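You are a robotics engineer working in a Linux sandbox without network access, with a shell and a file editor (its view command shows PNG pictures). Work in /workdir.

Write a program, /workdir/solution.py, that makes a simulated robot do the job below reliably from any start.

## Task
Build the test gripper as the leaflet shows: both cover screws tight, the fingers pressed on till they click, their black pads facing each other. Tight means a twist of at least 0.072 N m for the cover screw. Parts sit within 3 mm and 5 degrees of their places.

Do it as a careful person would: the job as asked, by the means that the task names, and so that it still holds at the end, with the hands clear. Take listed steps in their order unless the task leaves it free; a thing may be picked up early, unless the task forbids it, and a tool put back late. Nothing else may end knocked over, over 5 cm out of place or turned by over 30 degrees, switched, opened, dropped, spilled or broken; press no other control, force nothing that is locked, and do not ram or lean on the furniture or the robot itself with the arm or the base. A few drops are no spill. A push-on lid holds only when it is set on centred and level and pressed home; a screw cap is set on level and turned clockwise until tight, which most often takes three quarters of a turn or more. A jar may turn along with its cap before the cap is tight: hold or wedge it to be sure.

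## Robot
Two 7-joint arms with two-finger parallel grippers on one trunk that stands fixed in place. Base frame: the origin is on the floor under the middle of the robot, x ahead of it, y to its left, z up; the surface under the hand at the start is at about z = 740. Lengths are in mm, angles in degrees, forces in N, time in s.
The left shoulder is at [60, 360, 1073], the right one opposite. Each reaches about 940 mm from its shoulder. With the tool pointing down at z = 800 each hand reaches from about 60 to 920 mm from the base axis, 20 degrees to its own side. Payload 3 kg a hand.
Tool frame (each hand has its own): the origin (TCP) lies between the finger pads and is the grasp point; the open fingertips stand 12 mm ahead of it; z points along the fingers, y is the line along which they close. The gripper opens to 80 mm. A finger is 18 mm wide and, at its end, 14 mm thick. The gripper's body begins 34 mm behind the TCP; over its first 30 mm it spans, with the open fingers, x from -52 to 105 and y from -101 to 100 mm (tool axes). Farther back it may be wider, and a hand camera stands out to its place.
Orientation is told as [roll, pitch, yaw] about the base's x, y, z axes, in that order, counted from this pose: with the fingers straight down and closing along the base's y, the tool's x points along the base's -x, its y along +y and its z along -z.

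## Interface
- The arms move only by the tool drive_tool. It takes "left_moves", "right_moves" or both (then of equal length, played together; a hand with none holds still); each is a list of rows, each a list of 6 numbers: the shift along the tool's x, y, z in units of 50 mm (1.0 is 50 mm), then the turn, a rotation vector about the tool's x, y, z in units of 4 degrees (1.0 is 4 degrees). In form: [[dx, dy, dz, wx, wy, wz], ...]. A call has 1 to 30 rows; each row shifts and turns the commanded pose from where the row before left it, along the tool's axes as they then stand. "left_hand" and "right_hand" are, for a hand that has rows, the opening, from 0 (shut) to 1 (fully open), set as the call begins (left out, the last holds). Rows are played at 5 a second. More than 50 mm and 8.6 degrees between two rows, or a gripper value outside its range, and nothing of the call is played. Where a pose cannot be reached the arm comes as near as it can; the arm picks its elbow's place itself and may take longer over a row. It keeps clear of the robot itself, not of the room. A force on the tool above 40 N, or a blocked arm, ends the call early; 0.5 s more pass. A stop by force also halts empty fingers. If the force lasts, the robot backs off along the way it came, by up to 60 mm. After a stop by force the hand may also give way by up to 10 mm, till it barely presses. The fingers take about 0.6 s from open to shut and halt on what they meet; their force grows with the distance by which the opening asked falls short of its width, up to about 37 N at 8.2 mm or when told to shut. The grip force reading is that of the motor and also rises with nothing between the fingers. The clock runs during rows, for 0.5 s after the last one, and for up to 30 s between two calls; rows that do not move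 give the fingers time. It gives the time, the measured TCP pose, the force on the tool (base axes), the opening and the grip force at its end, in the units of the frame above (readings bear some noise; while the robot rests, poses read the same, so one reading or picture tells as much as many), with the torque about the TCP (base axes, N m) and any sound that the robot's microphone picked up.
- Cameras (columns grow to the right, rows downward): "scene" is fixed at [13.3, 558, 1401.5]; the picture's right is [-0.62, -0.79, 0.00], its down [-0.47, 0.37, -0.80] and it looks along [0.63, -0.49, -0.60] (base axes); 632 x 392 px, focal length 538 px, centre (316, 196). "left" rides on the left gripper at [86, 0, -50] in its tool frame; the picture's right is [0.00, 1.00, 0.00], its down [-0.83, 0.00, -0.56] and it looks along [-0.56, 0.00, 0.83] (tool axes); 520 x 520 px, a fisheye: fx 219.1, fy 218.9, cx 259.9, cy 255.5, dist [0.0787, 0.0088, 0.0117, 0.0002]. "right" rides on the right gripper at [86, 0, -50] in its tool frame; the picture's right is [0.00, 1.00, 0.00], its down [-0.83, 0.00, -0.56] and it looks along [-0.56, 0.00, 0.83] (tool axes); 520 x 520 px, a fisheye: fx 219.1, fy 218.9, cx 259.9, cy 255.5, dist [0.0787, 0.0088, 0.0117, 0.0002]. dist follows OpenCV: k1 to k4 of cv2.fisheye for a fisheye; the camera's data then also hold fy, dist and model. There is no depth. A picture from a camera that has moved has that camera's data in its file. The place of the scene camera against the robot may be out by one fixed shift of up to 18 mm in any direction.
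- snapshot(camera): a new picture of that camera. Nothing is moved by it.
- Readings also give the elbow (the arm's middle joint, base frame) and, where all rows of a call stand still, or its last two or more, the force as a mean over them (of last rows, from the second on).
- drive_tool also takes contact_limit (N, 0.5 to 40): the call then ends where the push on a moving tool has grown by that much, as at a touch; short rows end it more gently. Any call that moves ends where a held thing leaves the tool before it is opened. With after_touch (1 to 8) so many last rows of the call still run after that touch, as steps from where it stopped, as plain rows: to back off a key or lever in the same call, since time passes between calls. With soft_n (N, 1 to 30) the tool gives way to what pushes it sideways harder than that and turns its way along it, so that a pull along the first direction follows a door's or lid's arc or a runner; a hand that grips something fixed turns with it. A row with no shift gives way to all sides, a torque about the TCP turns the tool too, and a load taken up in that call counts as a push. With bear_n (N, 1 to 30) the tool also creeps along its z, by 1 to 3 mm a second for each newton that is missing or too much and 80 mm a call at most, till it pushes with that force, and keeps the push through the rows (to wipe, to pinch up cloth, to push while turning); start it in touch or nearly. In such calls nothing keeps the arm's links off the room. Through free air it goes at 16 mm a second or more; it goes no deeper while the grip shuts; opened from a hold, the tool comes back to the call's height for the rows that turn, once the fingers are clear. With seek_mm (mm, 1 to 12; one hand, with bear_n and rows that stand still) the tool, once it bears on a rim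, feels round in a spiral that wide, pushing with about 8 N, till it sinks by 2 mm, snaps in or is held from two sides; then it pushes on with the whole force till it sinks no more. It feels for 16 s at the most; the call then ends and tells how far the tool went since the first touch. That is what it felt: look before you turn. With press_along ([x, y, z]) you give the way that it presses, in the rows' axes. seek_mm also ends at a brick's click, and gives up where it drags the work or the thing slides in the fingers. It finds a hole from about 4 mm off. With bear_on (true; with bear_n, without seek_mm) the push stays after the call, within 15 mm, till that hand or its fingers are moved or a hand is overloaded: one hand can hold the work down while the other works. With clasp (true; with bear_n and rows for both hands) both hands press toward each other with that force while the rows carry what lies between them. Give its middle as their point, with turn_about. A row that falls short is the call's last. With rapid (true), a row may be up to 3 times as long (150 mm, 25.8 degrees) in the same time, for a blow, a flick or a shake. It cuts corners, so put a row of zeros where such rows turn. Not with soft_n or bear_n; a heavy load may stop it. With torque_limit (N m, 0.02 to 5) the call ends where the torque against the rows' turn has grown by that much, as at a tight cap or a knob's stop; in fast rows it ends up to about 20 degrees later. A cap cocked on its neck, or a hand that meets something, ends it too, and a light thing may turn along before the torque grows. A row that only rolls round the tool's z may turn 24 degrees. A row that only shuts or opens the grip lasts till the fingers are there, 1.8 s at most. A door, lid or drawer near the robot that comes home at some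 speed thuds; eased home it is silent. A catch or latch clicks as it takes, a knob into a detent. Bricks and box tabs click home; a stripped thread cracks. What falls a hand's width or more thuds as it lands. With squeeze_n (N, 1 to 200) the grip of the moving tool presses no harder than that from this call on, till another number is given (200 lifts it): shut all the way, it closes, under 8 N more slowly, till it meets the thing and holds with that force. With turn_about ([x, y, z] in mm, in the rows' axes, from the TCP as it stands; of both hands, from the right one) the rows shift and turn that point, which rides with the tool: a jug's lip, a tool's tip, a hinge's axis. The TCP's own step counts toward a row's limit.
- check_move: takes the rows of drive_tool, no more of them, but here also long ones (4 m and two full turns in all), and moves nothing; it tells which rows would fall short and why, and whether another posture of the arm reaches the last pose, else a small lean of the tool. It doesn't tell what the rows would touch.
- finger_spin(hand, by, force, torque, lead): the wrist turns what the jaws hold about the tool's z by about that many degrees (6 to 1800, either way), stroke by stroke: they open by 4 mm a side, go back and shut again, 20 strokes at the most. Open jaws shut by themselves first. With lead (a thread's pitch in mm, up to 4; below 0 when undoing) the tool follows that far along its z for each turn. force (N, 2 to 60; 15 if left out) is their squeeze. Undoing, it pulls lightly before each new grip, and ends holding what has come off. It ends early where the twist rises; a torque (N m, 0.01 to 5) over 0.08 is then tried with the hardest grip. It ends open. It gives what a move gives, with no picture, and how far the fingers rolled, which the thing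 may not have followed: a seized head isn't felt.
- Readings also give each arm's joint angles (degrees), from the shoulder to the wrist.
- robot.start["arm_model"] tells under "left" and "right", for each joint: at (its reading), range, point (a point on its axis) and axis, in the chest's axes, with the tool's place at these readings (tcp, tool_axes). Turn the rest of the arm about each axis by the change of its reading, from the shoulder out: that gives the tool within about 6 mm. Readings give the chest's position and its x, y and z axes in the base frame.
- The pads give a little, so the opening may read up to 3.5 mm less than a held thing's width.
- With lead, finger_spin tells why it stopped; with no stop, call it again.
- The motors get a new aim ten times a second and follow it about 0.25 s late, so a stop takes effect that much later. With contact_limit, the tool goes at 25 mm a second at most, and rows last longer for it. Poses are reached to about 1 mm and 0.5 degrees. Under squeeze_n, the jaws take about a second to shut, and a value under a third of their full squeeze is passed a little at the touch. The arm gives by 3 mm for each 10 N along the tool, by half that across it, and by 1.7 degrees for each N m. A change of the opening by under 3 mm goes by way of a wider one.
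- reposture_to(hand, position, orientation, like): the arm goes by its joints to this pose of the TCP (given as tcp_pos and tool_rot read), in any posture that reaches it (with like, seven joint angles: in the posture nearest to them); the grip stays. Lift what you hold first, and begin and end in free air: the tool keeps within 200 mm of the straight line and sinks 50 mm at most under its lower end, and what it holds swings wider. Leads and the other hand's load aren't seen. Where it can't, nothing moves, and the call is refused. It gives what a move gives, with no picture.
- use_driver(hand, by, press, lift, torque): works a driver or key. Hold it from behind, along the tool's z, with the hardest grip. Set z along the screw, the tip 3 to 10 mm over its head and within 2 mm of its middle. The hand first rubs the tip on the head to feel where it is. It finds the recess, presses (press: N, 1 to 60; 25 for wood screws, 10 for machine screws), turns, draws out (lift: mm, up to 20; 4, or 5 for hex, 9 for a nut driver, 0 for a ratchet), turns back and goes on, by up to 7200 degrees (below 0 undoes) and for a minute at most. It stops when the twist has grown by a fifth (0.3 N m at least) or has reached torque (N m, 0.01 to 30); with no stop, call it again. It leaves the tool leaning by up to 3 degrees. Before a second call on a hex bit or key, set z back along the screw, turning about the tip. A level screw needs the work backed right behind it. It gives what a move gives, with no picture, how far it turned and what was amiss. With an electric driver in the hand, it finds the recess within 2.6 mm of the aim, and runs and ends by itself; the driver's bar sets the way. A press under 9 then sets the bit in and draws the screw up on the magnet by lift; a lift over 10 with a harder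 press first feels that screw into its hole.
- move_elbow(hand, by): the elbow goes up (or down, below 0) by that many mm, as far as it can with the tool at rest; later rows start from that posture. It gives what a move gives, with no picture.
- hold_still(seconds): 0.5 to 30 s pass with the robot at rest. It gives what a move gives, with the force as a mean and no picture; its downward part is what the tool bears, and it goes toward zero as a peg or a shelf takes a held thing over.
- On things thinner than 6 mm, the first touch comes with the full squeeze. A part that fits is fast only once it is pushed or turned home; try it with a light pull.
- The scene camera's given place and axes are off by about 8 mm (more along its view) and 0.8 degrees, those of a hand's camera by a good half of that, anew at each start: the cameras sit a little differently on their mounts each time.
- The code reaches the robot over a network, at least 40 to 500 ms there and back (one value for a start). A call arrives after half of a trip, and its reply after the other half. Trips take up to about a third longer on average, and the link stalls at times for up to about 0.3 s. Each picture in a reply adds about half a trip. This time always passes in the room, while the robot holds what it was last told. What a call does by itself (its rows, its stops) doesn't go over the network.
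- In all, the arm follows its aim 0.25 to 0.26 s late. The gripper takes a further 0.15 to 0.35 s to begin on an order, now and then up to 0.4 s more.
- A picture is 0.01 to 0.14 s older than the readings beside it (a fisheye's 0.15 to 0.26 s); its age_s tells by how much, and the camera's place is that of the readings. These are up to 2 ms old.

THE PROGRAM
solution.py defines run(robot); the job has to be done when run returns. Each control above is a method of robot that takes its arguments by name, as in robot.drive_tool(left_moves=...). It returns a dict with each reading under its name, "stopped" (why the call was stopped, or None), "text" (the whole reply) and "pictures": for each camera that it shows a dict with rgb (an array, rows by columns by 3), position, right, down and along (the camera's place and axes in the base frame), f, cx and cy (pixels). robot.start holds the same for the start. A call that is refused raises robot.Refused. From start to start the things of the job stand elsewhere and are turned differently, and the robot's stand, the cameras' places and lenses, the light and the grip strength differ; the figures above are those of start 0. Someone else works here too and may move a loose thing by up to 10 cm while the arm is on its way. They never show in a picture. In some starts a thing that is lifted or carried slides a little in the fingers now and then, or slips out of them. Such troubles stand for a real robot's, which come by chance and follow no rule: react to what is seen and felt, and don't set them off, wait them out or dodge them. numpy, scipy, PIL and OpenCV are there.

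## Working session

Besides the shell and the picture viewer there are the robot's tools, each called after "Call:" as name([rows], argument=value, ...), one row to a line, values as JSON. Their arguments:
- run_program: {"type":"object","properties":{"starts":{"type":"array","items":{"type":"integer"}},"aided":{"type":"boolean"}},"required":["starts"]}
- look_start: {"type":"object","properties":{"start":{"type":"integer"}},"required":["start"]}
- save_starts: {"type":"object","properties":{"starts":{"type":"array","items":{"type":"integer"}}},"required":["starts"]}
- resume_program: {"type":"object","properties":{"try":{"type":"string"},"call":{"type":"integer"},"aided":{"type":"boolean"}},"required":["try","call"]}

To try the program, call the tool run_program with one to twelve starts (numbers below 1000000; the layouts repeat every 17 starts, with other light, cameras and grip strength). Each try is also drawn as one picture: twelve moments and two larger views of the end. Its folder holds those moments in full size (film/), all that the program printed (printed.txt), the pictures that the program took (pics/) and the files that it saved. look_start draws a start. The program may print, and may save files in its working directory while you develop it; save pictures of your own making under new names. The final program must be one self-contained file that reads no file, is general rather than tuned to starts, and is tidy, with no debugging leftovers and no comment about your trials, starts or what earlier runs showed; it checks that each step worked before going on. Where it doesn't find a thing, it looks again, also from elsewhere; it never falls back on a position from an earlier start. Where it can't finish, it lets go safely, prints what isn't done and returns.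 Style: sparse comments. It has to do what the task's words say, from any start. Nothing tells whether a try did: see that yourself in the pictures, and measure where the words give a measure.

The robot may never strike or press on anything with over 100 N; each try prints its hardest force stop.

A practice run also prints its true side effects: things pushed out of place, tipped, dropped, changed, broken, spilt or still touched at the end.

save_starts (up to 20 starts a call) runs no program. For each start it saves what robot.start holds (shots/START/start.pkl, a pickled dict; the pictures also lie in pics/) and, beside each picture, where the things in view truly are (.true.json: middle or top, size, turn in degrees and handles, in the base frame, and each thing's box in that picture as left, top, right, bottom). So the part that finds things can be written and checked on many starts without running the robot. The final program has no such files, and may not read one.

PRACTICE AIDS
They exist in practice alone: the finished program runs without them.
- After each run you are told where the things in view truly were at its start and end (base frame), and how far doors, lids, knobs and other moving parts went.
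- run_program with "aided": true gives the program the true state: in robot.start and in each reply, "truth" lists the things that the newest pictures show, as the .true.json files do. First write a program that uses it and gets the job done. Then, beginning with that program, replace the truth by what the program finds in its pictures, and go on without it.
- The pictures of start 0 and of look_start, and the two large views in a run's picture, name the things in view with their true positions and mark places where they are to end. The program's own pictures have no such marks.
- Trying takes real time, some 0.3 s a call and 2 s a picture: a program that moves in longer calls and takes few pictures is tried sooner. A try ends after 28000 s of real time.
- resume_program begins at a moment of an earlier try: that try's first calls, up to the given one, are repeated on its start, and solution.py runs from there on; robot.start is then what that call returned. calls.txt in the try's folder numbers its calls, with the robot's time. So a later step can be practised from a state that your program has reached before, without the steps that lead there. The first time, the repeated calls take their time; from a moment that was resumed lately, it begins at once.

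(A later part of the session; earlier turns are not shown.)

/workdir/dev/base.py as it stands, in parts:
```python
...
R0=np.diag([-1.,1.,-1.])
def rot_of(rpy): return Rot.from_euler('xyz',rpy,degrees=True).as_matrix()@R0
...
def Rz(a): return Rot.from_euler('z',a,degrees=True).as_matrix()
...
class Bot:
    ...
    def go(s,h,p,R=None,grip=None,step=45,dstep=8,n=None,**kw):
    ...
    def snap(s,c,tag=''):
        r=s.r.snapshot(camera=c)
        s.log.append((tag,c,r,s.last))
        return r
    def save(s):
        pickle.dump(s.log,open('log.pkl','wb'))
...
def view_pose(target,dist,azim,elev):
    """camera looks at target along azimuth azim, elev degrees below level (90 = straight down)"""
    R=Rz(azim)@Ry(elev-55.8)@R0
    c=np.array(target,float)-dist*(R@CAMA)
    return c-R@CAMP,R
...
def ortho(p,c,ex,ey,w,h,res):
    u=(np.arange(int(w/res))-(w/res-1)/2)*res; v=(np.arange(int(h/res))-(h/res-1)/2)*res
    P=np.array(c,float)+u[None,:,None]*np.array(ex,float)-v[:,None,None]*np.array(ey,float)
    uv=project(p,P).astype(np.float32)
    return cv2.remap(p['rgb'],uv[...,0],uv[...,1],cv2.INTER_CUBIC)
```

View /tmp/a.png

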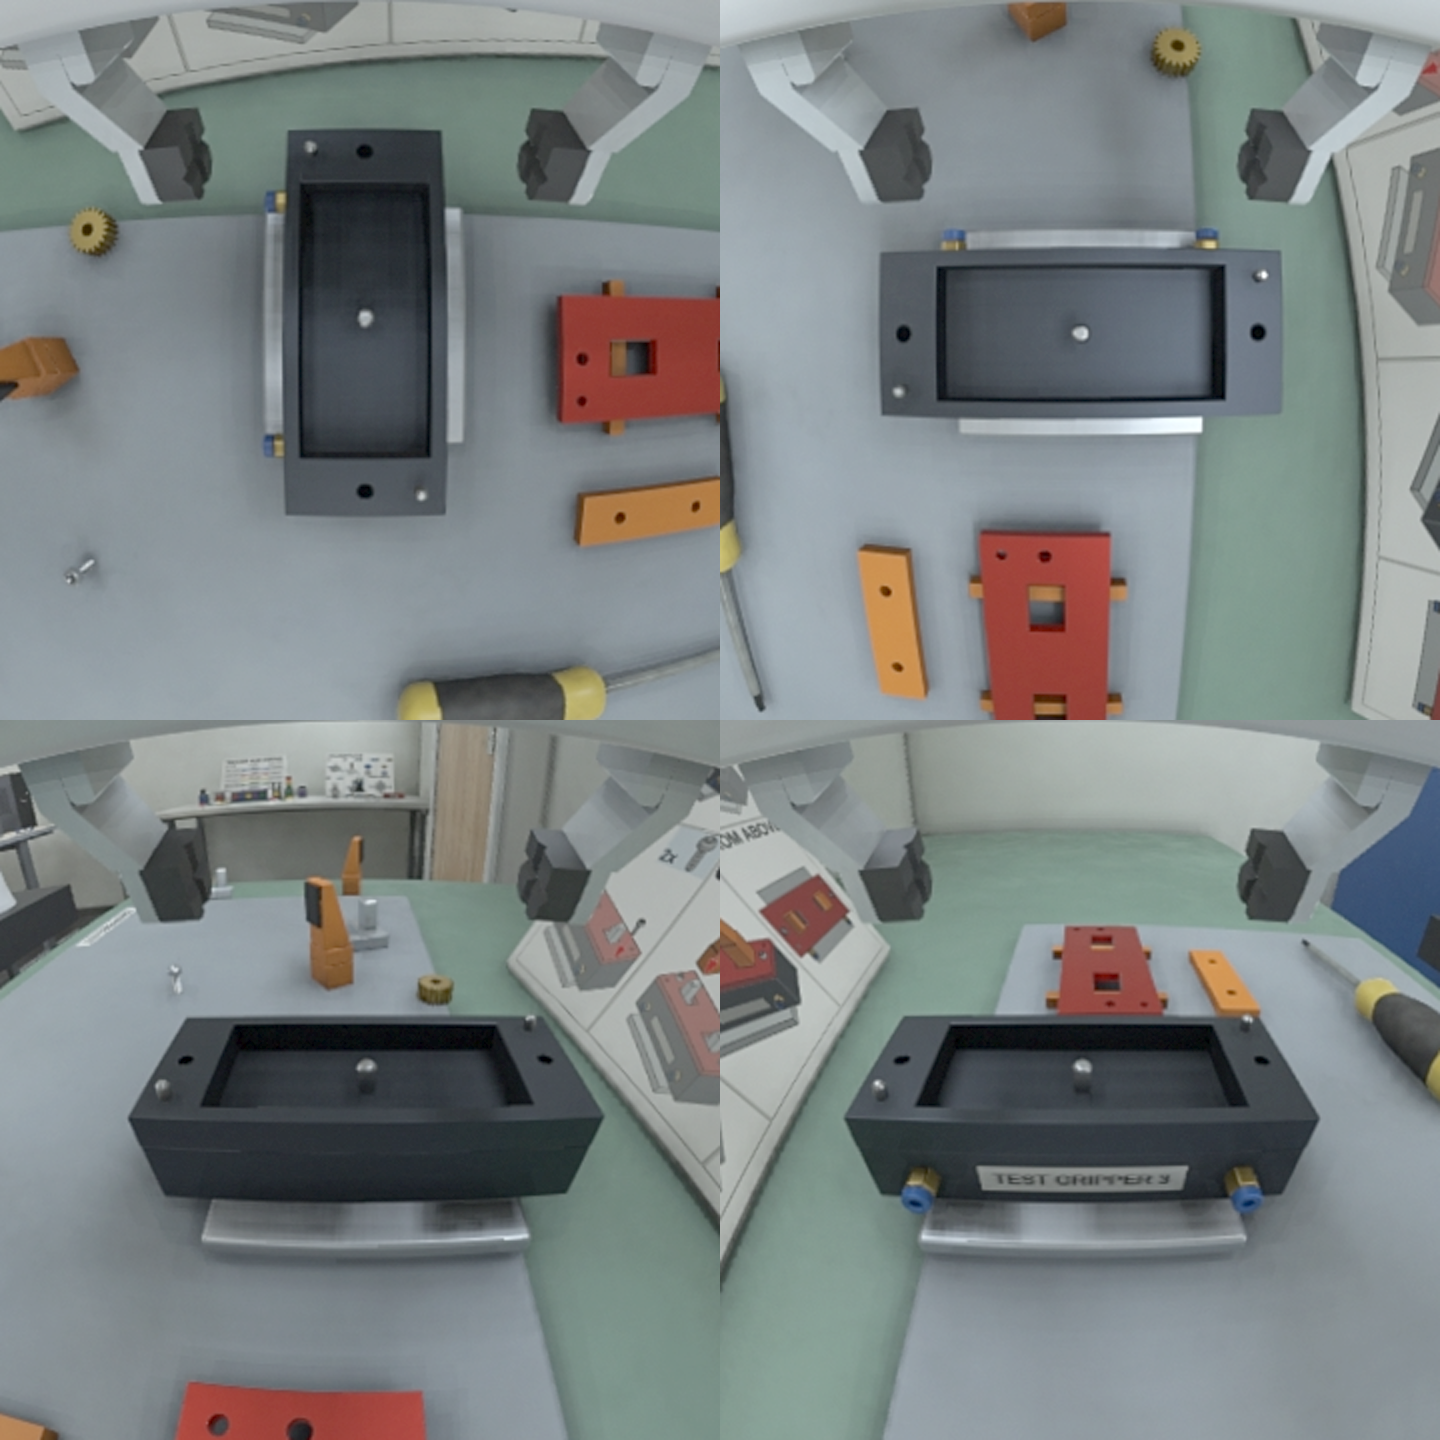

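```bash
cd /workdir; ls -la --time-style=full-iso runs/003_start0 | head -12; cat > /tmp/t.py <<'EOF'
import sys; sys.path.insert(0,'/workdir/dev')
from base import *
np.set_printoptions(suppress=True,precision=2,linewidth=200)
L=pickle.load(open('runs/003_start0/log.pkl','rb'))
s0=pickle.load(open('shots/0/start.pkl','rb'))
def fk(m,q):
    R=np.array(m['tool_axes']).T;p=np.array(m['tcp'])
    for i in range(6,-1,-1):
        Q=Rot.from_rotvec(np.array(m['axis'][i])*np.radians(q[i]-m['at'][i])).as_matrix()
        p=Q@(p-m['point'][i])+m['point'][i];R=Q@R
    return p,R
for t,c,r,l in L[:15]:
    p=r['pictures'][c]; R=rot_of(l['right_tool_rot']);C=np.stack([p['right'],p['down'],p['along']],1)
    f,F=fk(s0['arm_model']['right'],l['right_joint angles'])
    print(R.T@(p['position']-l['right_tcp_pos']),np.degrees(Rot.from_matrix(R.T@C).as_rotvec()),p['age_s'],'fk',f+l['chest position']-l['right_tcp_pos'],np.degrees(Rot.from_matrix(F@R.T).as_rotvec()))
for s in range(17):
    l=pickle.load(open(f'shots/{s}/start.pkl','rb'));o=[]
    for h in('left','right'):
        p=l[h]; R=rot_of(l[h+'_tool_rot']);C=np.stack([p['right'],p['down'],p['along']],1)
        o+=[R.T@(p['position']-l[h+'_tcp_pos']),np.degrees(Rot.from_matrix(R.T@C).as_rotvec()),l[h+'_tcp_pos']]
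    print(s,*o,p['f'],p['cx'],p['cy'],p['dist'][:2],p['rgb'].shape[:2],l['chest position'])
EOF
python /tmp/t.py
```

```text
total 18816
drwxr-xr-x 4 agent agent     4096 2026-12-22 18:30:19.468238511 +0000 .
drwxr-xr-x 4 agent agent     4096 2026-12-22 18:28:36.736234756 +0000 ..
-rw-r--r-- 1 agent agent      925 1970-01-01 00:00:00.000000000 +0000 calls.txt
drwxr-xr-x 2 agent agent     4096 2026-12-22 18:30:19.448238510 +0000 film
-rw-r--r-- 1 agent agent  1253466 1970-01-01 00:00:00.000000000 +0000 film.png
-rw-r--r-- 1 agent agent 17978799 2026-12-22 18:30:09.396238143 +0000 log.pkl
drwxr-xr-x 2 agent agent     4096 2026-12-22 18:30:09.376462603 +0000 pics
-rw-r--r-- 1 agent agent     2852 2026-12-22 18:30:07.394550831 +0000 printed.txt
-rw-r--r-- 1 agent agent     1084 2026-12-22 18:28:36.742877604 +0000 solution.py
[ 86.91   1.41 -48.75] [-27.03 -26.82  87.19] 0.204 fk [ 0.15 -0.55 -0.27] [-0.03  0.05 -0.06]
[ 86.53   0.77 -49.94] [-26.75 -26.8   86.96] 0.209 fk [-0.09  0.27  0.74] [-0.04 -0.03  0.02]
[ 86.57   0.44 -50.03] [-26.8  -26.81  87.  ] 0.19 fk [ 0.19 -0.01  0.57] [-0.01 -0.03  0.04]
[ 86.76   1.61 -50.43] [-26.85 -26.78  86.97] 0.181 fk [-0.1   0.2  -0.06] [-0.03  0.   -0.01]
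[ 86.75   1.18 -49.26] [-26.8  -26.76  86.99] 0.192 fk [-0.32  1.12  0.58] [-0.01 -0.09  0.05]
[ 86.28   0.18 -49.49] [-26.69 -26.82  87.03] 0.19 fk [ 0.11 -0.6  -0.47] [-0.1   0.07 -0.04]
[ 85.66   0.35 -49.7 ] [-26.67 -26.8   87.14] 0.19 fk [0.01 0.59 0.57] [-0.   -0.03 -0.  ]
[ 86.07   0.78 -49.76] [-26.69 -26.92  86.96] 0.187 fk [0.01 1.21 0.63] [-0.02 -0.06  0.14]
[ 85.37  -0.13 -49.47] [-26.75 -26.77  87.12] 0.189 fk [-0.32  0.71 -0.37] [0.04 0.02 0.07]
[ 86.72  -0.23 -49.52] [-26.76 -26.7   87.14] 0.193 fk [-0.37  0.15 -0.28] [-0.    0.05  0.06]
[ 86.55  -0.09 -49.75] [-26.77 -26.7   87.15] 0.191 fk [-0.48  0.78  0.05] [0.02 0.07 0.06]
[ 85.84   0.07 -50.44] [-26.84 -26.87  87.05] 0.207 fk [-0.24  0.16  0.85] [-0.01 -0.04  0.01]
[ 86.83   0.07 -49.57] [-26.89 -26.83  87.02] 0.19 fk [ 0.12 -0.02  0.48] [ 0.   -0.04  0.05]
[ 87.54  -1.38 -50.55] [-26.95 -26.74  86.98] 0.188 fk [ 0.32 -0.68  0.03] [-0.09 -0.02 -0.09]
[ 87.22   0.23 -50.59] [-26.93 -26.93  87.05] 0.207 fk [ 0.28 -0.21  0.64] [-0.01  0.01 -0.03]Traceback (most recent call last):
  File "/tmp/t.py", line 19, in <module>
    p=l[h]; R=rot_of(l[h+'_tool_rot']);C=np.stack([p['right'],p['down'],p['along']],1)
      ~^^^
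KeyError: 'left'
```

```bash
cd /workdir; cat >> dev/base.py <<'EOF'
def rays(p,uv):
    uv=np.asarray(uv,float)
    x=(uv[...,0]-p['cx'])/p['f'];y=(uv[...,1]-p['cy'])/p.get('fy',p['f'])
    if p.get('model')=='fisheye':
        td=np.hypot(x,y)+1e-12;t=td.copy();k=p['dist']
        for _ in range(8):
            t2=t*t
            t=t-(t*(1+t2*(k[0]+t2*(k[1]+t2*(k[2]+t2*k[3]))))-td)/(1+t2*(3*k[0]+t2*(5*k[1]+t2*(7*k[2]+9*t2*k[3]))))
        d=np.stack([np.sin(t)*x/td,np.sin(t)*y/td,np.cos(t)],-1)
    else:
        d=np.stack([x,y,np.ones_like(x)],-1);d/=np.linalg.norm(d,axis=-1,keepdims=True)
    return d@np.stack([p['right'],p['down'],p['along']])
def fixed(p,e):
    C=np.stack([p['right'],p['down'],p['along']],1);q=dict(p)
    q['position']=p['position']+C@e[:3]; C=C@Rot.from_rotvec(e[3:]).as_matrix()
    q['right'],q['down'],q['along']=C.T
    return q
EOF
cat > /tmp/t.py <<'EOF'
import sys; sys.path.insert(0,'/workdir/dev')
from base import *
np.set_printoptions(suppress=True,precision=2,linewidth=200)
for s in range(17):
    l=pickle.load(open(f'shots/{s}/start.pkl','rb'));o=[]
    for h in('left','right'):
        p=l['pictures'][h]; R=rot_of(l[h+'_tool_rot']);C=np.stack([p['right'],p['down'],p['along']],1)
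        o+=[R.T@(p['position']-l[h+'_tcp_pos']),l[h+'_tcp_pos']]
    print(s,*o,p['f'],p['cx'],p['cy'],p['dist'][:2],p['rgb'].shape[:2],l['chest position'])
EOF
python /tmp/t.py
cat > solution.py <<'EOF'
import sys; sys.path.insert(0,'/workdir/dev')
from base import *
np.set_printoptions(suppress=True,precision=2,linewidth=200)
def run(robot):
    b=Bot(robot)
    b.go('left',[450,450,1050])
    b.go('right',[600,-100,950],R0)
    def look(h,t,d,az,el,tag):
        p,R=view_pose(t,d,az,el)
        if p[2]<835 and tag=='body': p[2]=835
        b.go(h,p,R)
        b.last=robot.hold_still(seconds=0.5)
        b.snap(h,tag)
    for az,el,d in [(0,90,130),(0,60,130),(0,60,200),(-45,70,130),(-80,90,130),(-80,45,130),(0,45,130),(45,70,130),(90,90,130),(90,55,130),(90,75,200),(135,70,130),(180,75,130),(90,40,130),(0,75,250)]:
        look('right',[655,-81,801],d,az,el,'body')
    for az,el in [(-45,60),(0,90),(0,55),(90,55),(90,90)]:
        look('right',[630,-230,764],125,az,el,'cover')
    for y,az,el in ((-270,90,90),(-150,90,90),(-150,0,60),(-200,0,90),(-280,0,60),(-300,90,45)):
        look('right',[470,y,765],130,az,el,'driver')
    b.go('right',[450,-150,900],R0)
    for az,el in [(0,45),(0,90),(90,60),(90,35)]:
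        look('right',[430,-98,759],118,az,el,'screw')
    b.go('right',[450,-400,1050],R0)
    b.go('left',[500,300,950],R0)
    for az,el in [(0,90),(0,55),(60,55),(-60,55),(-120,55),(-180,55),(-180,35),(-90,35),(-90,90),(0,35)]:
        look('left',[477,299,765],120,az,el,'rack')
    b.go('left',[550,300,900],R0)
    for az,el in [(-7,85),(-7,55),(-7,35),(83,35),(83,55),(-7,55),(-97,55),(-97,35),(-187,35),(-187,55),(-97,55)]:
        look('left',[645,314,790],125,az,el,'finger')
    b.go('left',[641,150,900],R0)
    for az,el in [(0,85),(20,55),(-70,55),(-70,85),(-160,55),(-160,85)]:
        look('left',[641,140,785],135,az,el,'rack2')
    b.go('left',[690,50,900],rot_of([0,0,-90]))
    for az,el in [(-90,70),(-90,50),(0,70)]:
        look('left',[698,45,760],165,az,el,'pinion')
    b.save()
    b.go('left',[550,200,950],R0)
    for i in range(4):
        b.last=robot.hold_still(seconds=0.5); r=robot.snapshot(camera='left'); print(b.last['left_tcp_pos'],b.last['left_tool_rot'],r['pictures']['left']['position'],r['pictures']['left']['along']*100)
    for i in range(5):
        b.last=robot.drive_tool(left_moves=[[0,0.01,0,0,0,0],[0]*6]); r=robot.snapshot(camera='left'); print(b.last['left_tcp_pos'],b.last['left_tool_rot'],r['pictures']['left']['position'],r['pictures']['left']['along']*100)
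EOF
```

```text
0 [ 87.4   0.  -49.9] [574.3, 234.2, 1021.0] [ 86.2   0.3 -49.8] [525.4, -233.2, 1042.8] 219.1 259.9 255.5 [0.08 0.01] (520, 520) [0.0, 0.1, 1073.2]
1 [ 85.8  -0.7 -50.3] [406.2, 60.2, 1086.6] [ 86.5    0.45 -50.1 ] [526.3, -348.8, 1091.9] 219.1 259.9 255.5 [0.08 0.01] (520, 520) [-0.0, -0.0, 1073.0]
2 [ 85.1   0.5 -49.9] [630.9, 121.2, 1084.1] [ 86.3  -0.5 -49.3] [498.3, -401.9, 1029.2] 219.1 259.9 255.5 [0.08 0.01] (520, 520) [-0.1, 0.0, 1072.8]
3 [ 85.4  -0.5 -49.7] [509.7, 157.8, 1097.5] [ 86.5  -0.3 -49.7] [453.0, -294.0, 1107.0] 219.1 259.9 255.5 [0.08 0.01] (520, 520) [0.1, -0.1, 1073.0]
4 [ 85.5   0.5 -49.8] [533.9, 129.7, 1094.3] [ 86.1  -0.2 -50. ] [415.3, -313.0, 1025.7] 219.1 259.9 255.5 [0.08 0.01] (520, 520) [0.1, 0.1, 1072.9]
5 [ 85.7  -0.1 -50.2] [633.8, 179.7, 1068.8] [ 86.   -0.2 -50.2] [464.3, -304.0, 1090.9] 219.1 259.9 255.5 [0.08 0.01] (520, 520) [0.0, -0.1, 1073.1]
6 [ 85.6  -1.  -49.8] [664.6, 127.2, 1081.6] [ 86.5    0.25 -49.5 ] [604.9, -313.5, 1023.2] 219.1 259.9 255.5 [0.08 0.01] (520, 520) [-0.1, 0.1, 1073.1]
7 [ 85.3   0.6 -49.8] [582.0, 161.5, 1053.7] [ 86.4  -0.3 -50. ] [450.7, -308.0, 1064.0] 219.1 259.9 255.5 [0.08 0.01] (520, 520) [-0.2, 0.1, 1072.9]
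8 [ 85.7  -0.5 -47.8] [545.0, 190.0, 1065.6] [ 86.2   0.1 -50. ] [576.0, -276.8, 1054.8] 219.1 259.9 255.5 [0.08 0.01] (520, 520) [-0.2, -0.0, 1073.0]
9 [ 86.4  -1.3 -49.7] [480.1, 70.4, 1035.8] [ 86.5  -0.2 -49.2] [464.9, -254.3, 1060.2] 219.1 259.9 255.5 [0.08 0.01] (520, 520) [-0.0, 0.2, 1073.0]
10 [ 87.    1.  -49.5] [483.1, 201.7, 1078.9] [ 86.    0.1 -49.7] [594.2, -303.2, 1083.8] 219.1 259.9 255.5 [0.08 0.01] (520, 520) [-0.1, -0.2, 1073.0]
11 [ 85.3  -0.1 -49.9] [575.7, 222.6, 1029.0] [ 86.2  -0.2 -49.7] [504.3, -211.6, 1015.6] 219.1 259.9 255.5 [0.08 0.01] (520, 520) [0.1, -0.1, 1072.8]
12 [ 86.4  -1.2 -49.6] [595.0, 104.7, 1059.4] [ 86.7  -0.1 -49.8] [618.6, -314.6, 1030.5] 219.1 259.9 255.5 [0.08 0.01] (520, 520) [0.1, 0.0, 1073.0]
13 [ 87.   -0.8 -49.9] [616.3, 255.5, 1043.3] [ 86.3   0.1 -49.8] [586.9, -341.5, 1006.3] 219.1 259.9 255.5 [0.08 0.01] (520, 520) [0.1, -0.0, 1073.2]
14 [ 87.1   0.  -49.8] [574.8, 145.5, 1024.4] [ 85.9   0.1 -49.8] [516.6, -249.6, 1059.5] 219.1 259.9 255.5 [0.08 0.01] (520, 520) [-0.1, -0.1, 1072.9]
15 [ 85.6  -0.6 -49.8] [566.3, 124.1, 1037.9] [ 85.9  -0.2 -49.7] [520.3, -277.7, 1082.7] 219.1 259.9 255.5 [0.08 0.01] (520, 520) [-0.1, -0.0, 1073.0]
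16 [ 85.7  -0.9 -49.9] [579.8, 105.9, 1010.1] [ 86.4   0.  -49.7] [504.9, -251.9, 1105.1] 219.1 259.9 255.5 [0.08 0.01] (520, 520) [-0.0, 0.0, 1073.0]
```

Call:
run_program(starts=[0])

```text
start 0: the program ran to its end; ended at 253 s after 207 calls; force stops 0; side effects: none; picture: runs/004_start0/film.png
truly, at the start (base frame, mm): gripper body middle [655.0, -81.0, 776.0], turned -180.0 degrees; pinion middle [698.0, 45.0, 755.0], turned -175.0 degrees; red cover middle [640.0, -230.0, 761.0], turned -90.0 degrees; jaw rack middle [477.0, 299.0, 763.0], turned -156.0 degrees; jaw rack middle [641.0, 134.0, 767.0], turned -160.0 degrees; gripper finger middle [634.0, 67.0, 783.0], turned -148.0 degrees; cover screw middle [430.0, -98.0, 759.0], turned 1.0 degrees; gripper finger middle [645.0, 314.0, 773.0], turned -7.0 degrees; cover screw middle [536.0, 55.0, 759.0], turned -106.0 degrees; kit screwdriver middle [470.0, -200.0, 765.0], turned -90.0 degrees; gripper kit board middle [545.0, -30.0, 749.0], turned -90.0 degrees; leaflet middle [884.0, -83.0, 873.0], turned -83.0 degrees
truly, at the end (base frame, mm): gripper body middle [655.0, -81.0, 776.0], turned -180.0 degrees; pinion middle [698.0, 45.0, 755.0], turned -175.0 degrees; red cover middle [640.0, -230.0, 761.0], turned -90.0 degrees; jaw rack middle [477.0, 299.0, 763.0], turned -156.0 degrees; jaw rack middle [641.0, 134.0, 767.0], turned -160.0 degrees; gripper finger middle [634.0, 67.0, 783.0], turned -148.0 degrees; cover screw middle [430.0, -98.0, 759.0], turned 1.0 degrees; gripper finger middle [645.0, 314.0, 773.0], turned -7.0 degrees; cover screw middle [536.0, 55.0, 759.0], turned -106.0 degrees; gripper kit board middle [545.0, -30.0, 749.0], turned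 -90.0 degrees; kit screwdriver middle [479.0, -199.0, 765.0], turned -82.0 degrees
t 183.5 pics []
go left [645.5 318.2 845.5] err [ 0.4  0.2 -0.4] [ 0.3 -0.   0.2] F [0.4, 0.0, 0.4] gap 80.1 t 186.4 pics []
go left [649.2 313.5 845.5] err [0.1 0.2 0.4] [-0.5 -0.  -0.1] F [-0.1, -0.2, -0.3] gap 80.1 t 191.1 pics []
go left [630.1 315.8 843.6] err [-0.1 -0.6  0.4] [ 0.   0.1 -0. ] F [0.0, -0.1, 0.4] gap 80.1 t 194.0 pics []
go left [643.2 299.1 843.6] err [ 0.7 -0.2 -0.2] [-0.1 -0.1  0. ] F [0.7, 0.6, 0.1] gap 80.1 t 198.7 pics []
go left [641. 150. 900.] err [-0.2  0.5 -0.3] [ 0.3 -0.1  0.2] F [-0.3, -0.4, -0.1] gap 80.1 t 203.6 pics []
go left [679.9 140.  833.9] err [-0.4 -0.4 -1.4] [-0.1  0.2 -0.3] F [-0.3, -0.2, 0.2] gap 80.1 t 205.3 pics []
go left [649.7 143.2 846.8] err [0.3 0.7 0. ] [ 0.  -0.1  0.2] F [1.0, 0.8, 0.0] gap 80.1 t 208.4 pics []
go left [644.2 131.3 846.8] err [-1.2 -0.2  0.7] [ 0.2  0.2 -0.1] F [0.8, -0.2, 1.1] gap 80.1 t 212.9 pics []
go left [654.3 103.4 833.9] err [ 0.2 -0.4 -0.6] [-0.3 -0.   0.1] F [0.0, -0.2, -0.1] gap 80.1 t 216.1 pics []
go left [632.3 136.8 846.8] err [0.2 0.6 0.2] [-0.1 -0.  -0.2] F [-0.1, 0.7, -0.3] gap 80.1 t 220.7 pics []
go left [604.4 126.7 833.9] err [-0.8 -1.3  0.1] [-0.2 -0.1 -0.2] F [0.0, 0.2, -0.9] gap 80.1 t 223.6 pics []
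go left [690.  50. 900.] err [ 0.1  0.1 -1. ] [0.1 0.1 0. ] F [0.1, 0.4, -0.8] gap 80.1 t 227.8 pics []
go left [698.   30.3 845.5] err [-0.2  0.6 -0.7] [-0.1 -0.   0.2] F [-0.5, -0.4, -0.1] gap 80.1 t 229.0 pics []
go left [698.   60.4 845.3] err [ 2.3 -0.3  0.2] [ 0.1 -0.2  0. ] F [-0.7, 0.6, 0.3] gap 80.1 t 231.9 pics []
go left [712.7  45.  845.5] err [-1.9  0.8  0.8] [-0.  -0.  -0.1] F [-1.0, 0.9, -0.2] gap 80.1 t 236.7 pics []
go left [550. 200. 950.] err [-0.8  1.8 -1. ] [-0.1  0.  -0.1] F [0.1, -0.9, 0.2] gap 80.1 t 240.1 pics []
[549.7, 201.5, 949.6] [-0.1, 0.0, 0.0] [462.3 201.7 999.4] [ 56.2   -0.2  -82.71]
[549.7, 201.5, 949.6] [-0.1, 0.0, 0.0] [462.3 201.7 999.4] [ 56.21  -0.21 -82.71]
[549.7, 201.5, 949.5] [-0.1, 0.0, 0.0] [462.3 201.7 999.4] [ 56.21  -0.21 -82.71]
[549.7, 201.5, 949.6] [-0.1, 0.0, 0.0] [462.3 201.7 999.4] [ 56.21  -0.21 -82.71]
[549.7, 201.5, 949.6] [-0.1, 0.0, 0.0] [462.3 201.7 999.4] [ 56.2   -0.21 -82.71]
[550.4, 200.9, 949.5] [-0.1, 0.0, 0.0] [463.1 200.9 999.4] [ 56.18  -0.2  -82.73]
[550.4, 201.0, 949.6] [-0.1, 0.0, 0.0] [463.1 200.9 999.4] [ 56.19  -0.2  -82.73]
[551.2, 201.7, 949.4] [-0.1, 0.0, 0.0] [463.7 201.8 999.3] [ 56.2   -0.2  -82.72]
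[551.2, 201.7, 949.5] [-0.1, 0.0, 0.0] [463.7 201.9 999.3] [ 56.21  -0.2  -82.72]
```

```bash
cd /workdir; cat > /tmp/t.py <<'EOF'
import sys; sys.path.insert(0,'/workdir/dev')
from base import *
np.set_printoptions(suppress=True,precision=2,linewidth=200)
L=pickle.load(open('runs/004_start0/log.pkl','rb'))
s0=pickle.load(open('shots/0/start.pkl','rb'))
def fk(m,q):
    R=np.array(m['tool_axes']).T;p=np.array(m['tcp'])
    for i in range(6,-1,-1):
        Q=Rot.from_rotvec(np.array(m['axis'][i])*np.radians(q[i]-m['at'][i])).as_matrix()
        p=Q@(p-m['point'][i])+m['point'][i];R=Q@R
    return p,R
for i,(t,c,r,l) in enumerate(L):
    if i%3: continue
    p=r['pictures'][c]; R=rot_of(l[c+'_tool_rot']);C=np.stack([p['right'],p['down'],p['along']],1)
    f,F=fk(s0['arm_model'][c],l[c+'_joint angles'])
    print(i,t,R.T@(p['position']-l[c+'_tcp_pos']),np.degrees(Rot.from_matrix(R.T@C).as_rotvec()),'fk',f+l['chest position']-l[c+'_tcp_pos'],np.degrees(Rot.from_matrix(F@R.T).as_rotvec()))
def sheet(idx,name,n=4,crop=(140,340,160,360),s=2):
    ims=[cv2.resize(L[i][2]['pictures'][L[i][1]]['rgb'][crop[0]:crop[1],crop[2]:crop[3]][::-1,::-1],None,fx=s,fy=s,interpolation=cv2.INTER_CUBIC) for i in idx]
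    for i,m in zip(idx,ims): cv2.putText(m,str(i),(5,20),0,.6,(255,255,0))
    while len(ims)%n: ims.append(ims[0]*0)
    W=np.vstack([np.hstack(ims[k:k+n]) for k in range(0,len(ims),n)])
    cv2.imwrite(name,(255*(W/255.)**0.75).astype(np.uint8)[:,:,::-1])
print([(i,e[0]) for i,e in enumerate(L) if i==0 or L[i-1][0]!=e[0]])
sheet([30,31,33,34,35,36,37,39,51,52,54,56],'/tmp/a.png',crop=(185,325,190,330),s=2.8)
sheet([40,41,42,43,47,48,26,27,29,57,58,25],'/tmp/b.png',crop=(175,335,180,340),s=2.4)
EOF
python /tmp/t.py
```

```text
0 body [ 85.8    0.28 -49.78] [-26.69 -26.85  87.12] fk [-0.07 -0.19  0.36] [-0.04  0.07 -0.02]
3 body [ 86.14   0.18 -49.51] [-26.73 -26.93  86.99] fk [-0.24  1.1   0.43] [0.02 0.01 0.07]
6 body [ 86.23  -0.   -49.71] [-26.76 -26.82  87.06] fk [-0.08  0.26 -0.04] [0.06 0.04 0.  ]
9 body [ 86.    -0.27 -49.85] [-26.72 -26.69  87.09] fk [ 0.02 -0.68 -0.27] [-0.03  0.07 -0.09]
12 body [ 85.96  -0.16 -49.6 ] [-26.92 -26.7   87.02] fk [ 0.43 -0.7   0.36] [-0.05 -0.01 -0.06]
15 cover [ 86.04   0.37 -49.6 ] [-26.76 -26.87  87.03] fk [0.28 0.59 0.63] [ 0.05 -0.03  0.07]
18 cover [ 86.18  -0.1  -49.71] [-26.78 -26.71  87.08] fk [-0.28 -0.28  0.06] [-0.03  0.07  0.04]
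21 driver [ 85.57   0.23 -49.85] [-26.76 -26.72  87.09] fk [-0.7   0.18 -0.28] [-0.04  0.04  0.04]
24 driver [ 86.07   0.15 -49.57] [-26.69 -26.8   87.02] fk [0.23 0.26 0.17] [ 0.02  0.04 -0.  ]
27 screw [ 86.04   0.33 -49.88] [-26.68 -26.9   87.06] fk [-0.67  0.11 -0.27] [-0.05  0.05  0.07]
30 rack [ 86.66  -0.2  -49.26] [-26.7  -26.83  87.1 ] fk [-0.14  0.23 -0.32] [-0.02  0.04 -0.02]
33 rack [ 86.79  -1.2  -49.67] [-26.85 -26.94  87.06] fk [-0.6  -0.69 -0.41] [-0.06 -0.03 -0.14]
36 rack [ 85.55  -0.09 -49.6 ] [-26.88 -26.73  87.07] fk [ 0.04  0.06 -0.56] [-0.01 -0.01  0.1 ]
39 rack [ 87.58  -0.05 -50.33] [-26.76 -26.8   87.03] fk [ 0.    0.74 -0.02] [ 0.01 -0.    0.08]
42 finger [ 87.67  -0.02 -50.18] [-26.69 -26.89  87.03] fk [-0.47  0.33 -0.36] [-0.07  0.03  0.03]
45 finger [ 87.23  -0.14 -49.82] [-26.72 -26.91  87.02] fk [ 0.01  0.35 -0.12] [-0.02 -0.04 -0.03]
48 finger [ 85.3    0.23 -49.34] [-26.93 -26.71  87.12] fk [-0.23 -0.45 -0.46] [-0.07  0.06 -0.01]
51 rack2 [ 86.79  -0.16 -49.22] [-26.71 -26.9   87.08] fk [ 0.02 -0.04 -0.33] [-0.07 -0.01 -0.03]
54 rack2 [ 86.02  -1.08 -49.83] [-26.86 -26.9   87.09] fk [0.07 0.04 0.09] [-0.02 -0.01 -0.1 ]
57 pinion [ 86.04  -1.05 -49.84] [-26.92 -26.88  87.04] fk [-0.16  0.1  -0.69] [-0.01 -0.04 -0.02]
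[(0, 'body'), (15, 'cover'), (20, 'driver'), (26, 'screw'), (30, 'rack'), (40, 'finger'), (51, 'rack2'), (57, 'pinion')]
```

View /tmp/a.png

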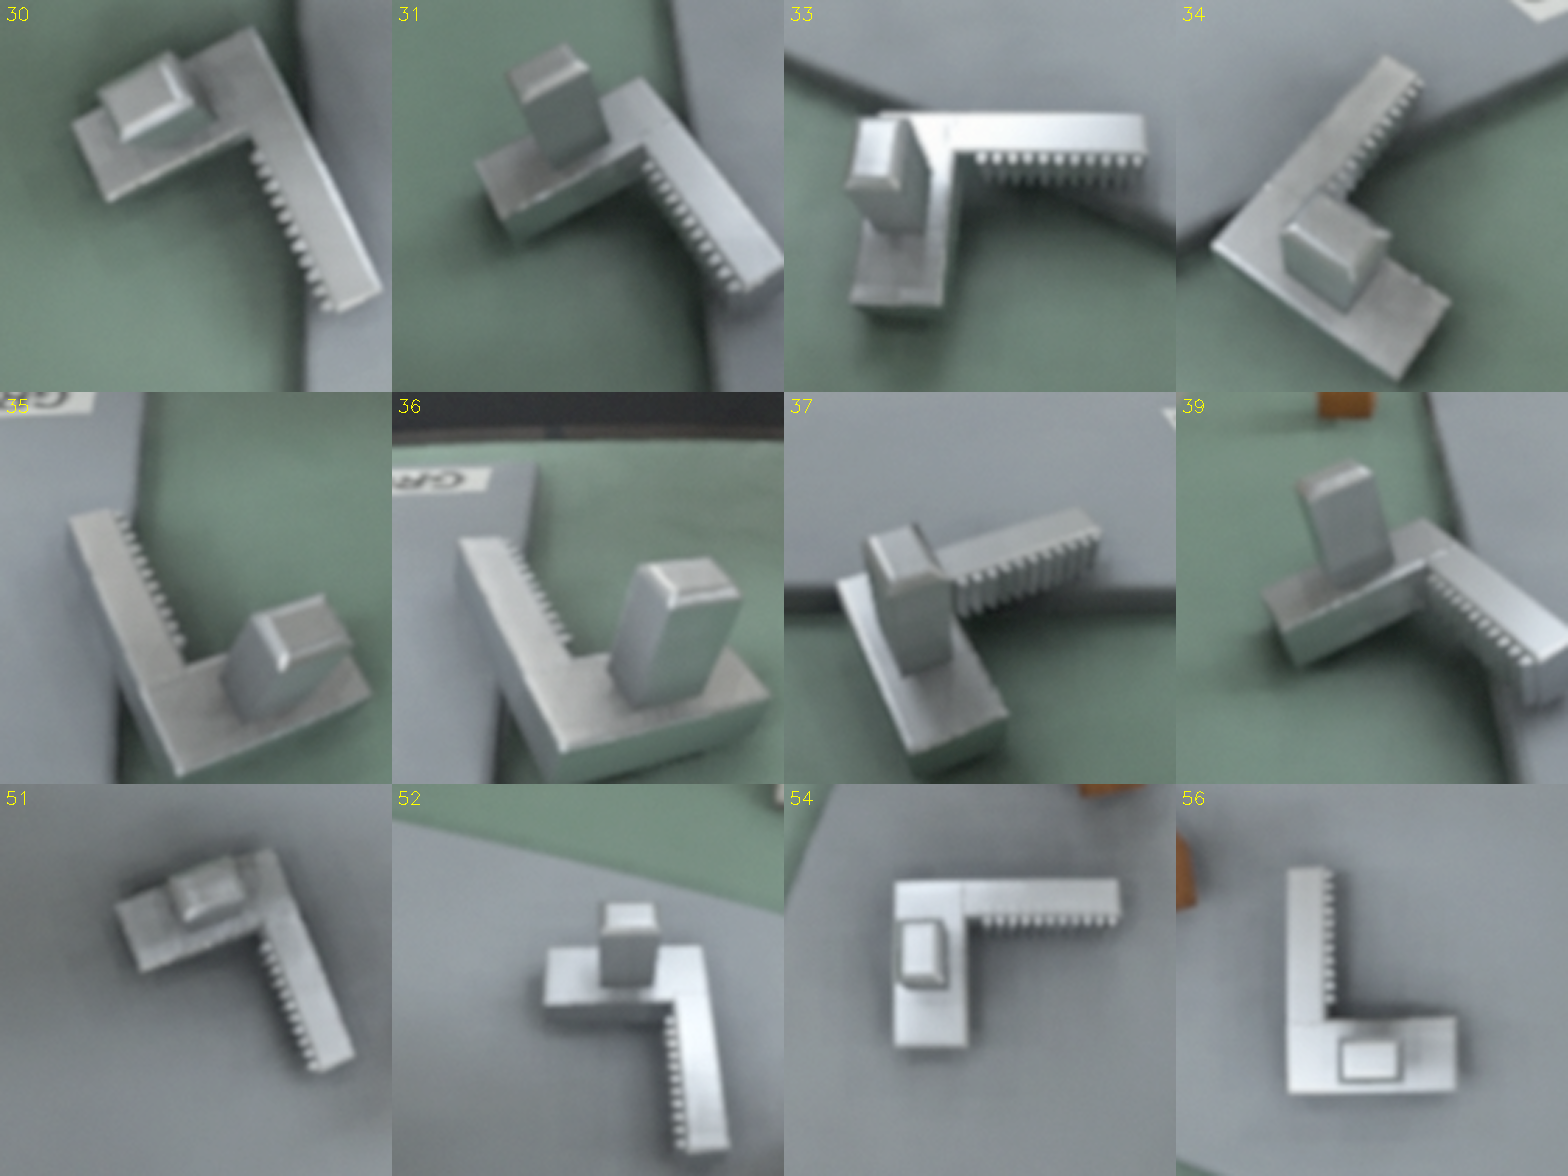

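View /tmp/b.png

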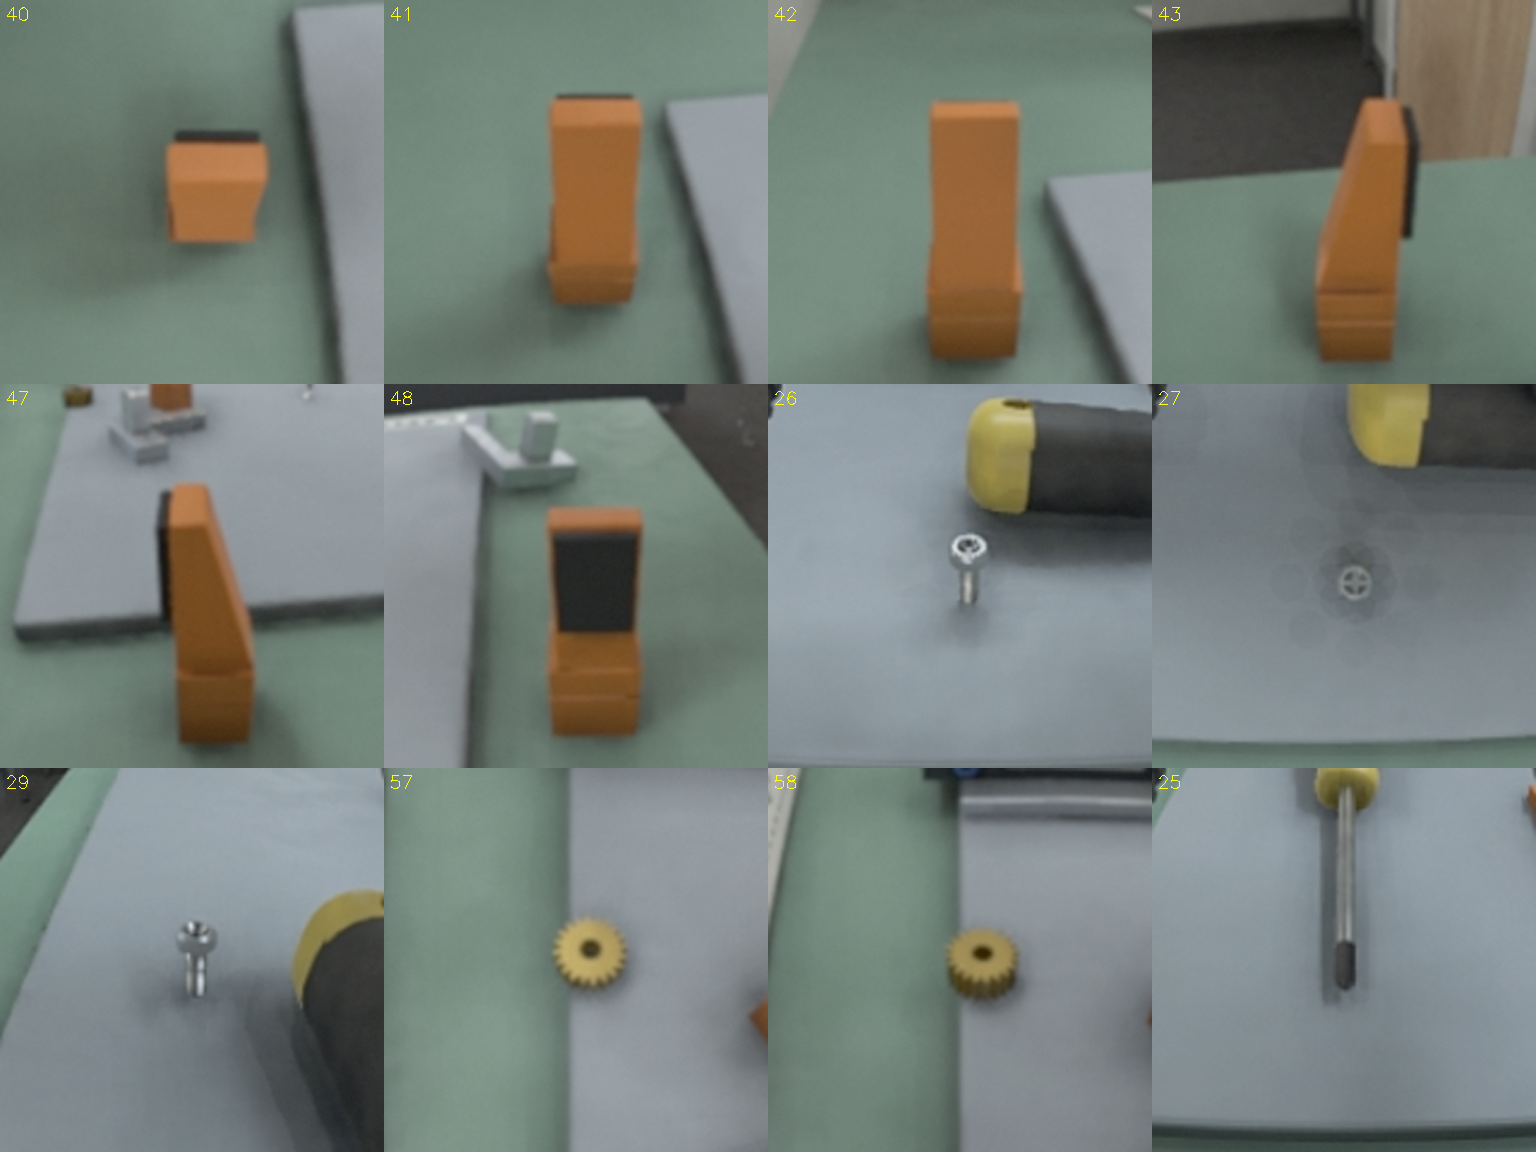

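```bash
mkdir -p /workdir/src && cd /workdir && cat > src/a_geom.py <<'EOF'
"""Builds the test gripper: pinion, two racks, cover, two screws, two fingers."""
import itertools

import cv2
import numpy as np
from scipy import ndimage
from scipy.spatial import ConvexHull, cKDTree
from scipy.spatial.transform import Rotation

X, Y, Z = np.eye(3)
DOWN = np.diag([-1.0, 1.0, -1.0])
HANDS = ('left', 'right')


class Trouble(Exception):
    """A step did not work out."""


# ---------------------------------------------------------------- geometry

def unit(v):
    return v / (np.linalg.norm(v, axis=-1, keepdims=True) + 1e-12)


def turn(axis, degrees):
    return Rotation.from_rotvec(np.radians(degrees) * np.asarray(axis, float)).as_matrix()


def pose(p=(0, 0, 0), R=None):
    T = np.eye(4)
    T[:3, 3] = p
    if R is not None:
        T[:3, :3] = R
    return T


def inverse(T):
    return pose(-T[:3, :3].T @ T[:3, 3], T[:3, :3].T)


def carry(T, P):
    return np.asarray(P, float) @ T[:3, :3].T + T[:3, 3]


def shifted(T, d):
    return pose(T[:3, 3] + d, T[:3, :3])


def nudged(T, d):
    return T @ pose(d[:3], Rotation.from_rotvec(d[3:]).as_matrix())


def rotvec(R):
    return Rotation.from_matrix(R).as_rotvec()


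def angle(a, b):
    return np.degrees(np.arctan2(np.linalg.norm(np.cross(a, b)), np.dot(a, b)))


def heading(v):
    return np.degrees(np.arctan2(v[1], v[0]))


def apart(A, B):
    """Distance and angle between two poses."""
    return (np.linalg.norm(A[:3, 3] - B[:3, 3]),
            np.degrees(np.linalg.norm(rotvec(A[:3, :3].T @ B[:3, :3]))))


def swing(a, b):
    """The shortest rotation that takes direction a to direction b."""
    axis = np.cross(a, b)
    if np.linalg.norm(axis) < 1e-9:
        axis = np.cross(a, X if abs(a[0]) < 0.9 else Y)
    return turn(unit(axis), angle(a, b))


def box(x0, x1, y0, y1, z0, z1):
    return np.array(list(itertools.product((x0, x1), (y0, y1), (z0, z1))), float)


def ring(radius, z, x=0.0, y=0.0, n=24):
    a = np.arange(n) * 2 * np.pi / n
    return np.stack([x + radius * np.cos(a), y + radius * np.sin(a), np.full(n, float(z))], 1)


def lathe(profile, x=0.0, y=0.0, n=24):
    return np.vstack([ring(r, z, x, y, n) for r, z in profile])


class Shape:
    """A union of convex solids, with points sampled along the edges that a camera can see."""

    def __init__(self, solids, marks=(), step=2.0):
        hulls = [ConvexHull(s) for s in solids]
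        self.corners = np.vstack(solids)
        planes = [h.equations[np.unique(h.equations.round(4) + 0.0, axis=0, return_index=True)[1]] for h in hulls]
        self.planes = np.vstack(planes)
        self.firsts = np.cumsum([0] + [len(p) for p in planes[:-1]])
        self.middle = (self.corners.min(0) + self.corners.max(0)) / 2
        self.radius = np.linalg.norm(self.corners - self.middle, axis=1).max()
        rows = []
        for h in hulls:
            for i, others in enumerate(h.neighbors):
                for k, j in enumerate(others):
                    na, nb = h.equations[i, :3], h.equations[j, :3]
                    if j > i and na @ nb < 0.9999:
                        a, b = h.points[np.delete(h.simplices[i], k)]
                        rows += [(p, unit(b - a), na, nb) for p in self.along(a, b, step)]
        rows = np.array(rows)
        rows = rows[self.is_edge(rows)]
        drawn = [(p, unit(b - a), n, n) for loop, n in marks
                 for a, b in zip(loop, np.roll(loop, 1, 0)) for p in self.along(a, b, step)]
        rounded = np.einsum('ij,ij->i', rows[:, 2], rows[:, 3]) > 0.84
        self.rounded = np.r_[rounded, np.zeros(len(drawn), bool)]
        self.points, self.tangents, self.na, self.nb = np.array(list(rows) + drawn).transpose(1, 0, 2)
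        self.skin = self.spread(hulls, 3.0 if self.radius < 150 else 10.0)

    @staticmethod
    def along(a, b, step):
        n = max(1, int(np.linalg.norm(b - a) / step))
        return a + (b - a) * (np.arange(n)[:, None] + 0.5) / n

    def is_edge(self, rows):
        a = np.radians(np.arange(36) * 10 + 3)[:, None, None]
        around = np.cos(a) * rows[:, 2] + np.sin(a) * np.cross(rows[:, 1], rows[:, 2])
        filled = (self.distance(rows[:, 0] + 0.1 * around) < 0).sum(0)
        return (filled != 18) & (filled < 33)

    def spread(self, hulls, step):
        out = [self.corners]
        for h in hulls:
            for a, b, c in h.points[h.simplices]:
                n = int(max(np.linalg.norm(b - a), np.linalg.norm(c - a), np.linalg.norm(c - b)) / step) + 1
                u, v = np.tril_indices(n + 1)
                out.append(a + np.outer(u / n, b - a) + np.outer(v / n, c - b))
        P = np.vstack(out)
        P = P[np.unique(np.floor(P / step), axis=0, return_index=True)[1]]
        return P[self.distance(P) > -0.3]

    def distance(self, P):
        """How far points lie outside (a lower bound); below zero inside."""
        d = P @ self.planes[:, :3].T + self.planes[:, 3]
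        return np.maximum.reduceat(d, self.firsts, axis=-1).min(-1)

    def hides(self, P, eye, grow=-0.05):
        d0 = P @ self.planes[:, :3].T + self.planes[:, 3] - grow
        slope = self.planes[:, :3] @ eye + self.planes[:, 3] - grow - d0
        slope[np.abs(slope) < 1e-9] = 1e-9
        t = -d0 / slope
        enter = np.maximum.reduceat(np.where(slope < 0, t, 0), self.firsts, axis=1)
        leave = np.minimum.reduceat(np.where(slope > 0, t, 1), self.firsts, axis=1)
        return (np.maximum(enter, 0) < np.minimum(leave, 1)).any(1)

    def seen_from(self, eye):
        sight = eye - self.points
        fa, fb = np.einsum('ij,ij->i', sight, self.na) > 0, np.einsum('ij,ij->i', sight, self.nb) > 0
        lengthwise = np.abs(np.einsum('ij,ij->i', unit(sight), self.tangents)) > 0.95
        found = np.flatnonzero(np.where(self.rounded, fa != fb, fa | fb) & ~lengthwise)
        return found[~self.hides(self.points[found], eye)]
EOF
cat > /tmp/t.py <<'EOF'
import sys; sys.path.insert(0,'/workdir/dev')
from base import *
L=pickle.load(open('runs/004_start0/log.pkl','rb'))
def o(i,c,yaw,w,h,res):
    m=ortho(L[i][2]['pictures'][L[i][1]],c,Rz(yaw)@[1,0,0],Rz(yaw)@[0,1,0],w,h,res)
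    m=(255*(m/255.)**0.6).astype(np.uint8)
    H,W=m.shape[:2]
    for k in range(-10,11):
        for j in range(-10,11):
            cv2.circle(m,(int(W/2+k*10/res),int(H/2+j*10/res)),1,(255,0,0) if k*j else (0,0,255),-1)
    return m
a=np.vstack([o(8,[655,-81,796],0,150,80,0.15),o(19,[640,-230,764],90,150,70,0.15)])
b=np.vstack([o(56,[641,134,761],-160,75,75,0.15),o(57,[698,45,761],0,75,75,0.15)])
cv2.imwrite('/tmp/a.png',np.hstack([a[:999],b[:999]])[:,:,::-1])
EOF
python /tmp/t.py
```

```text
(no output)
```

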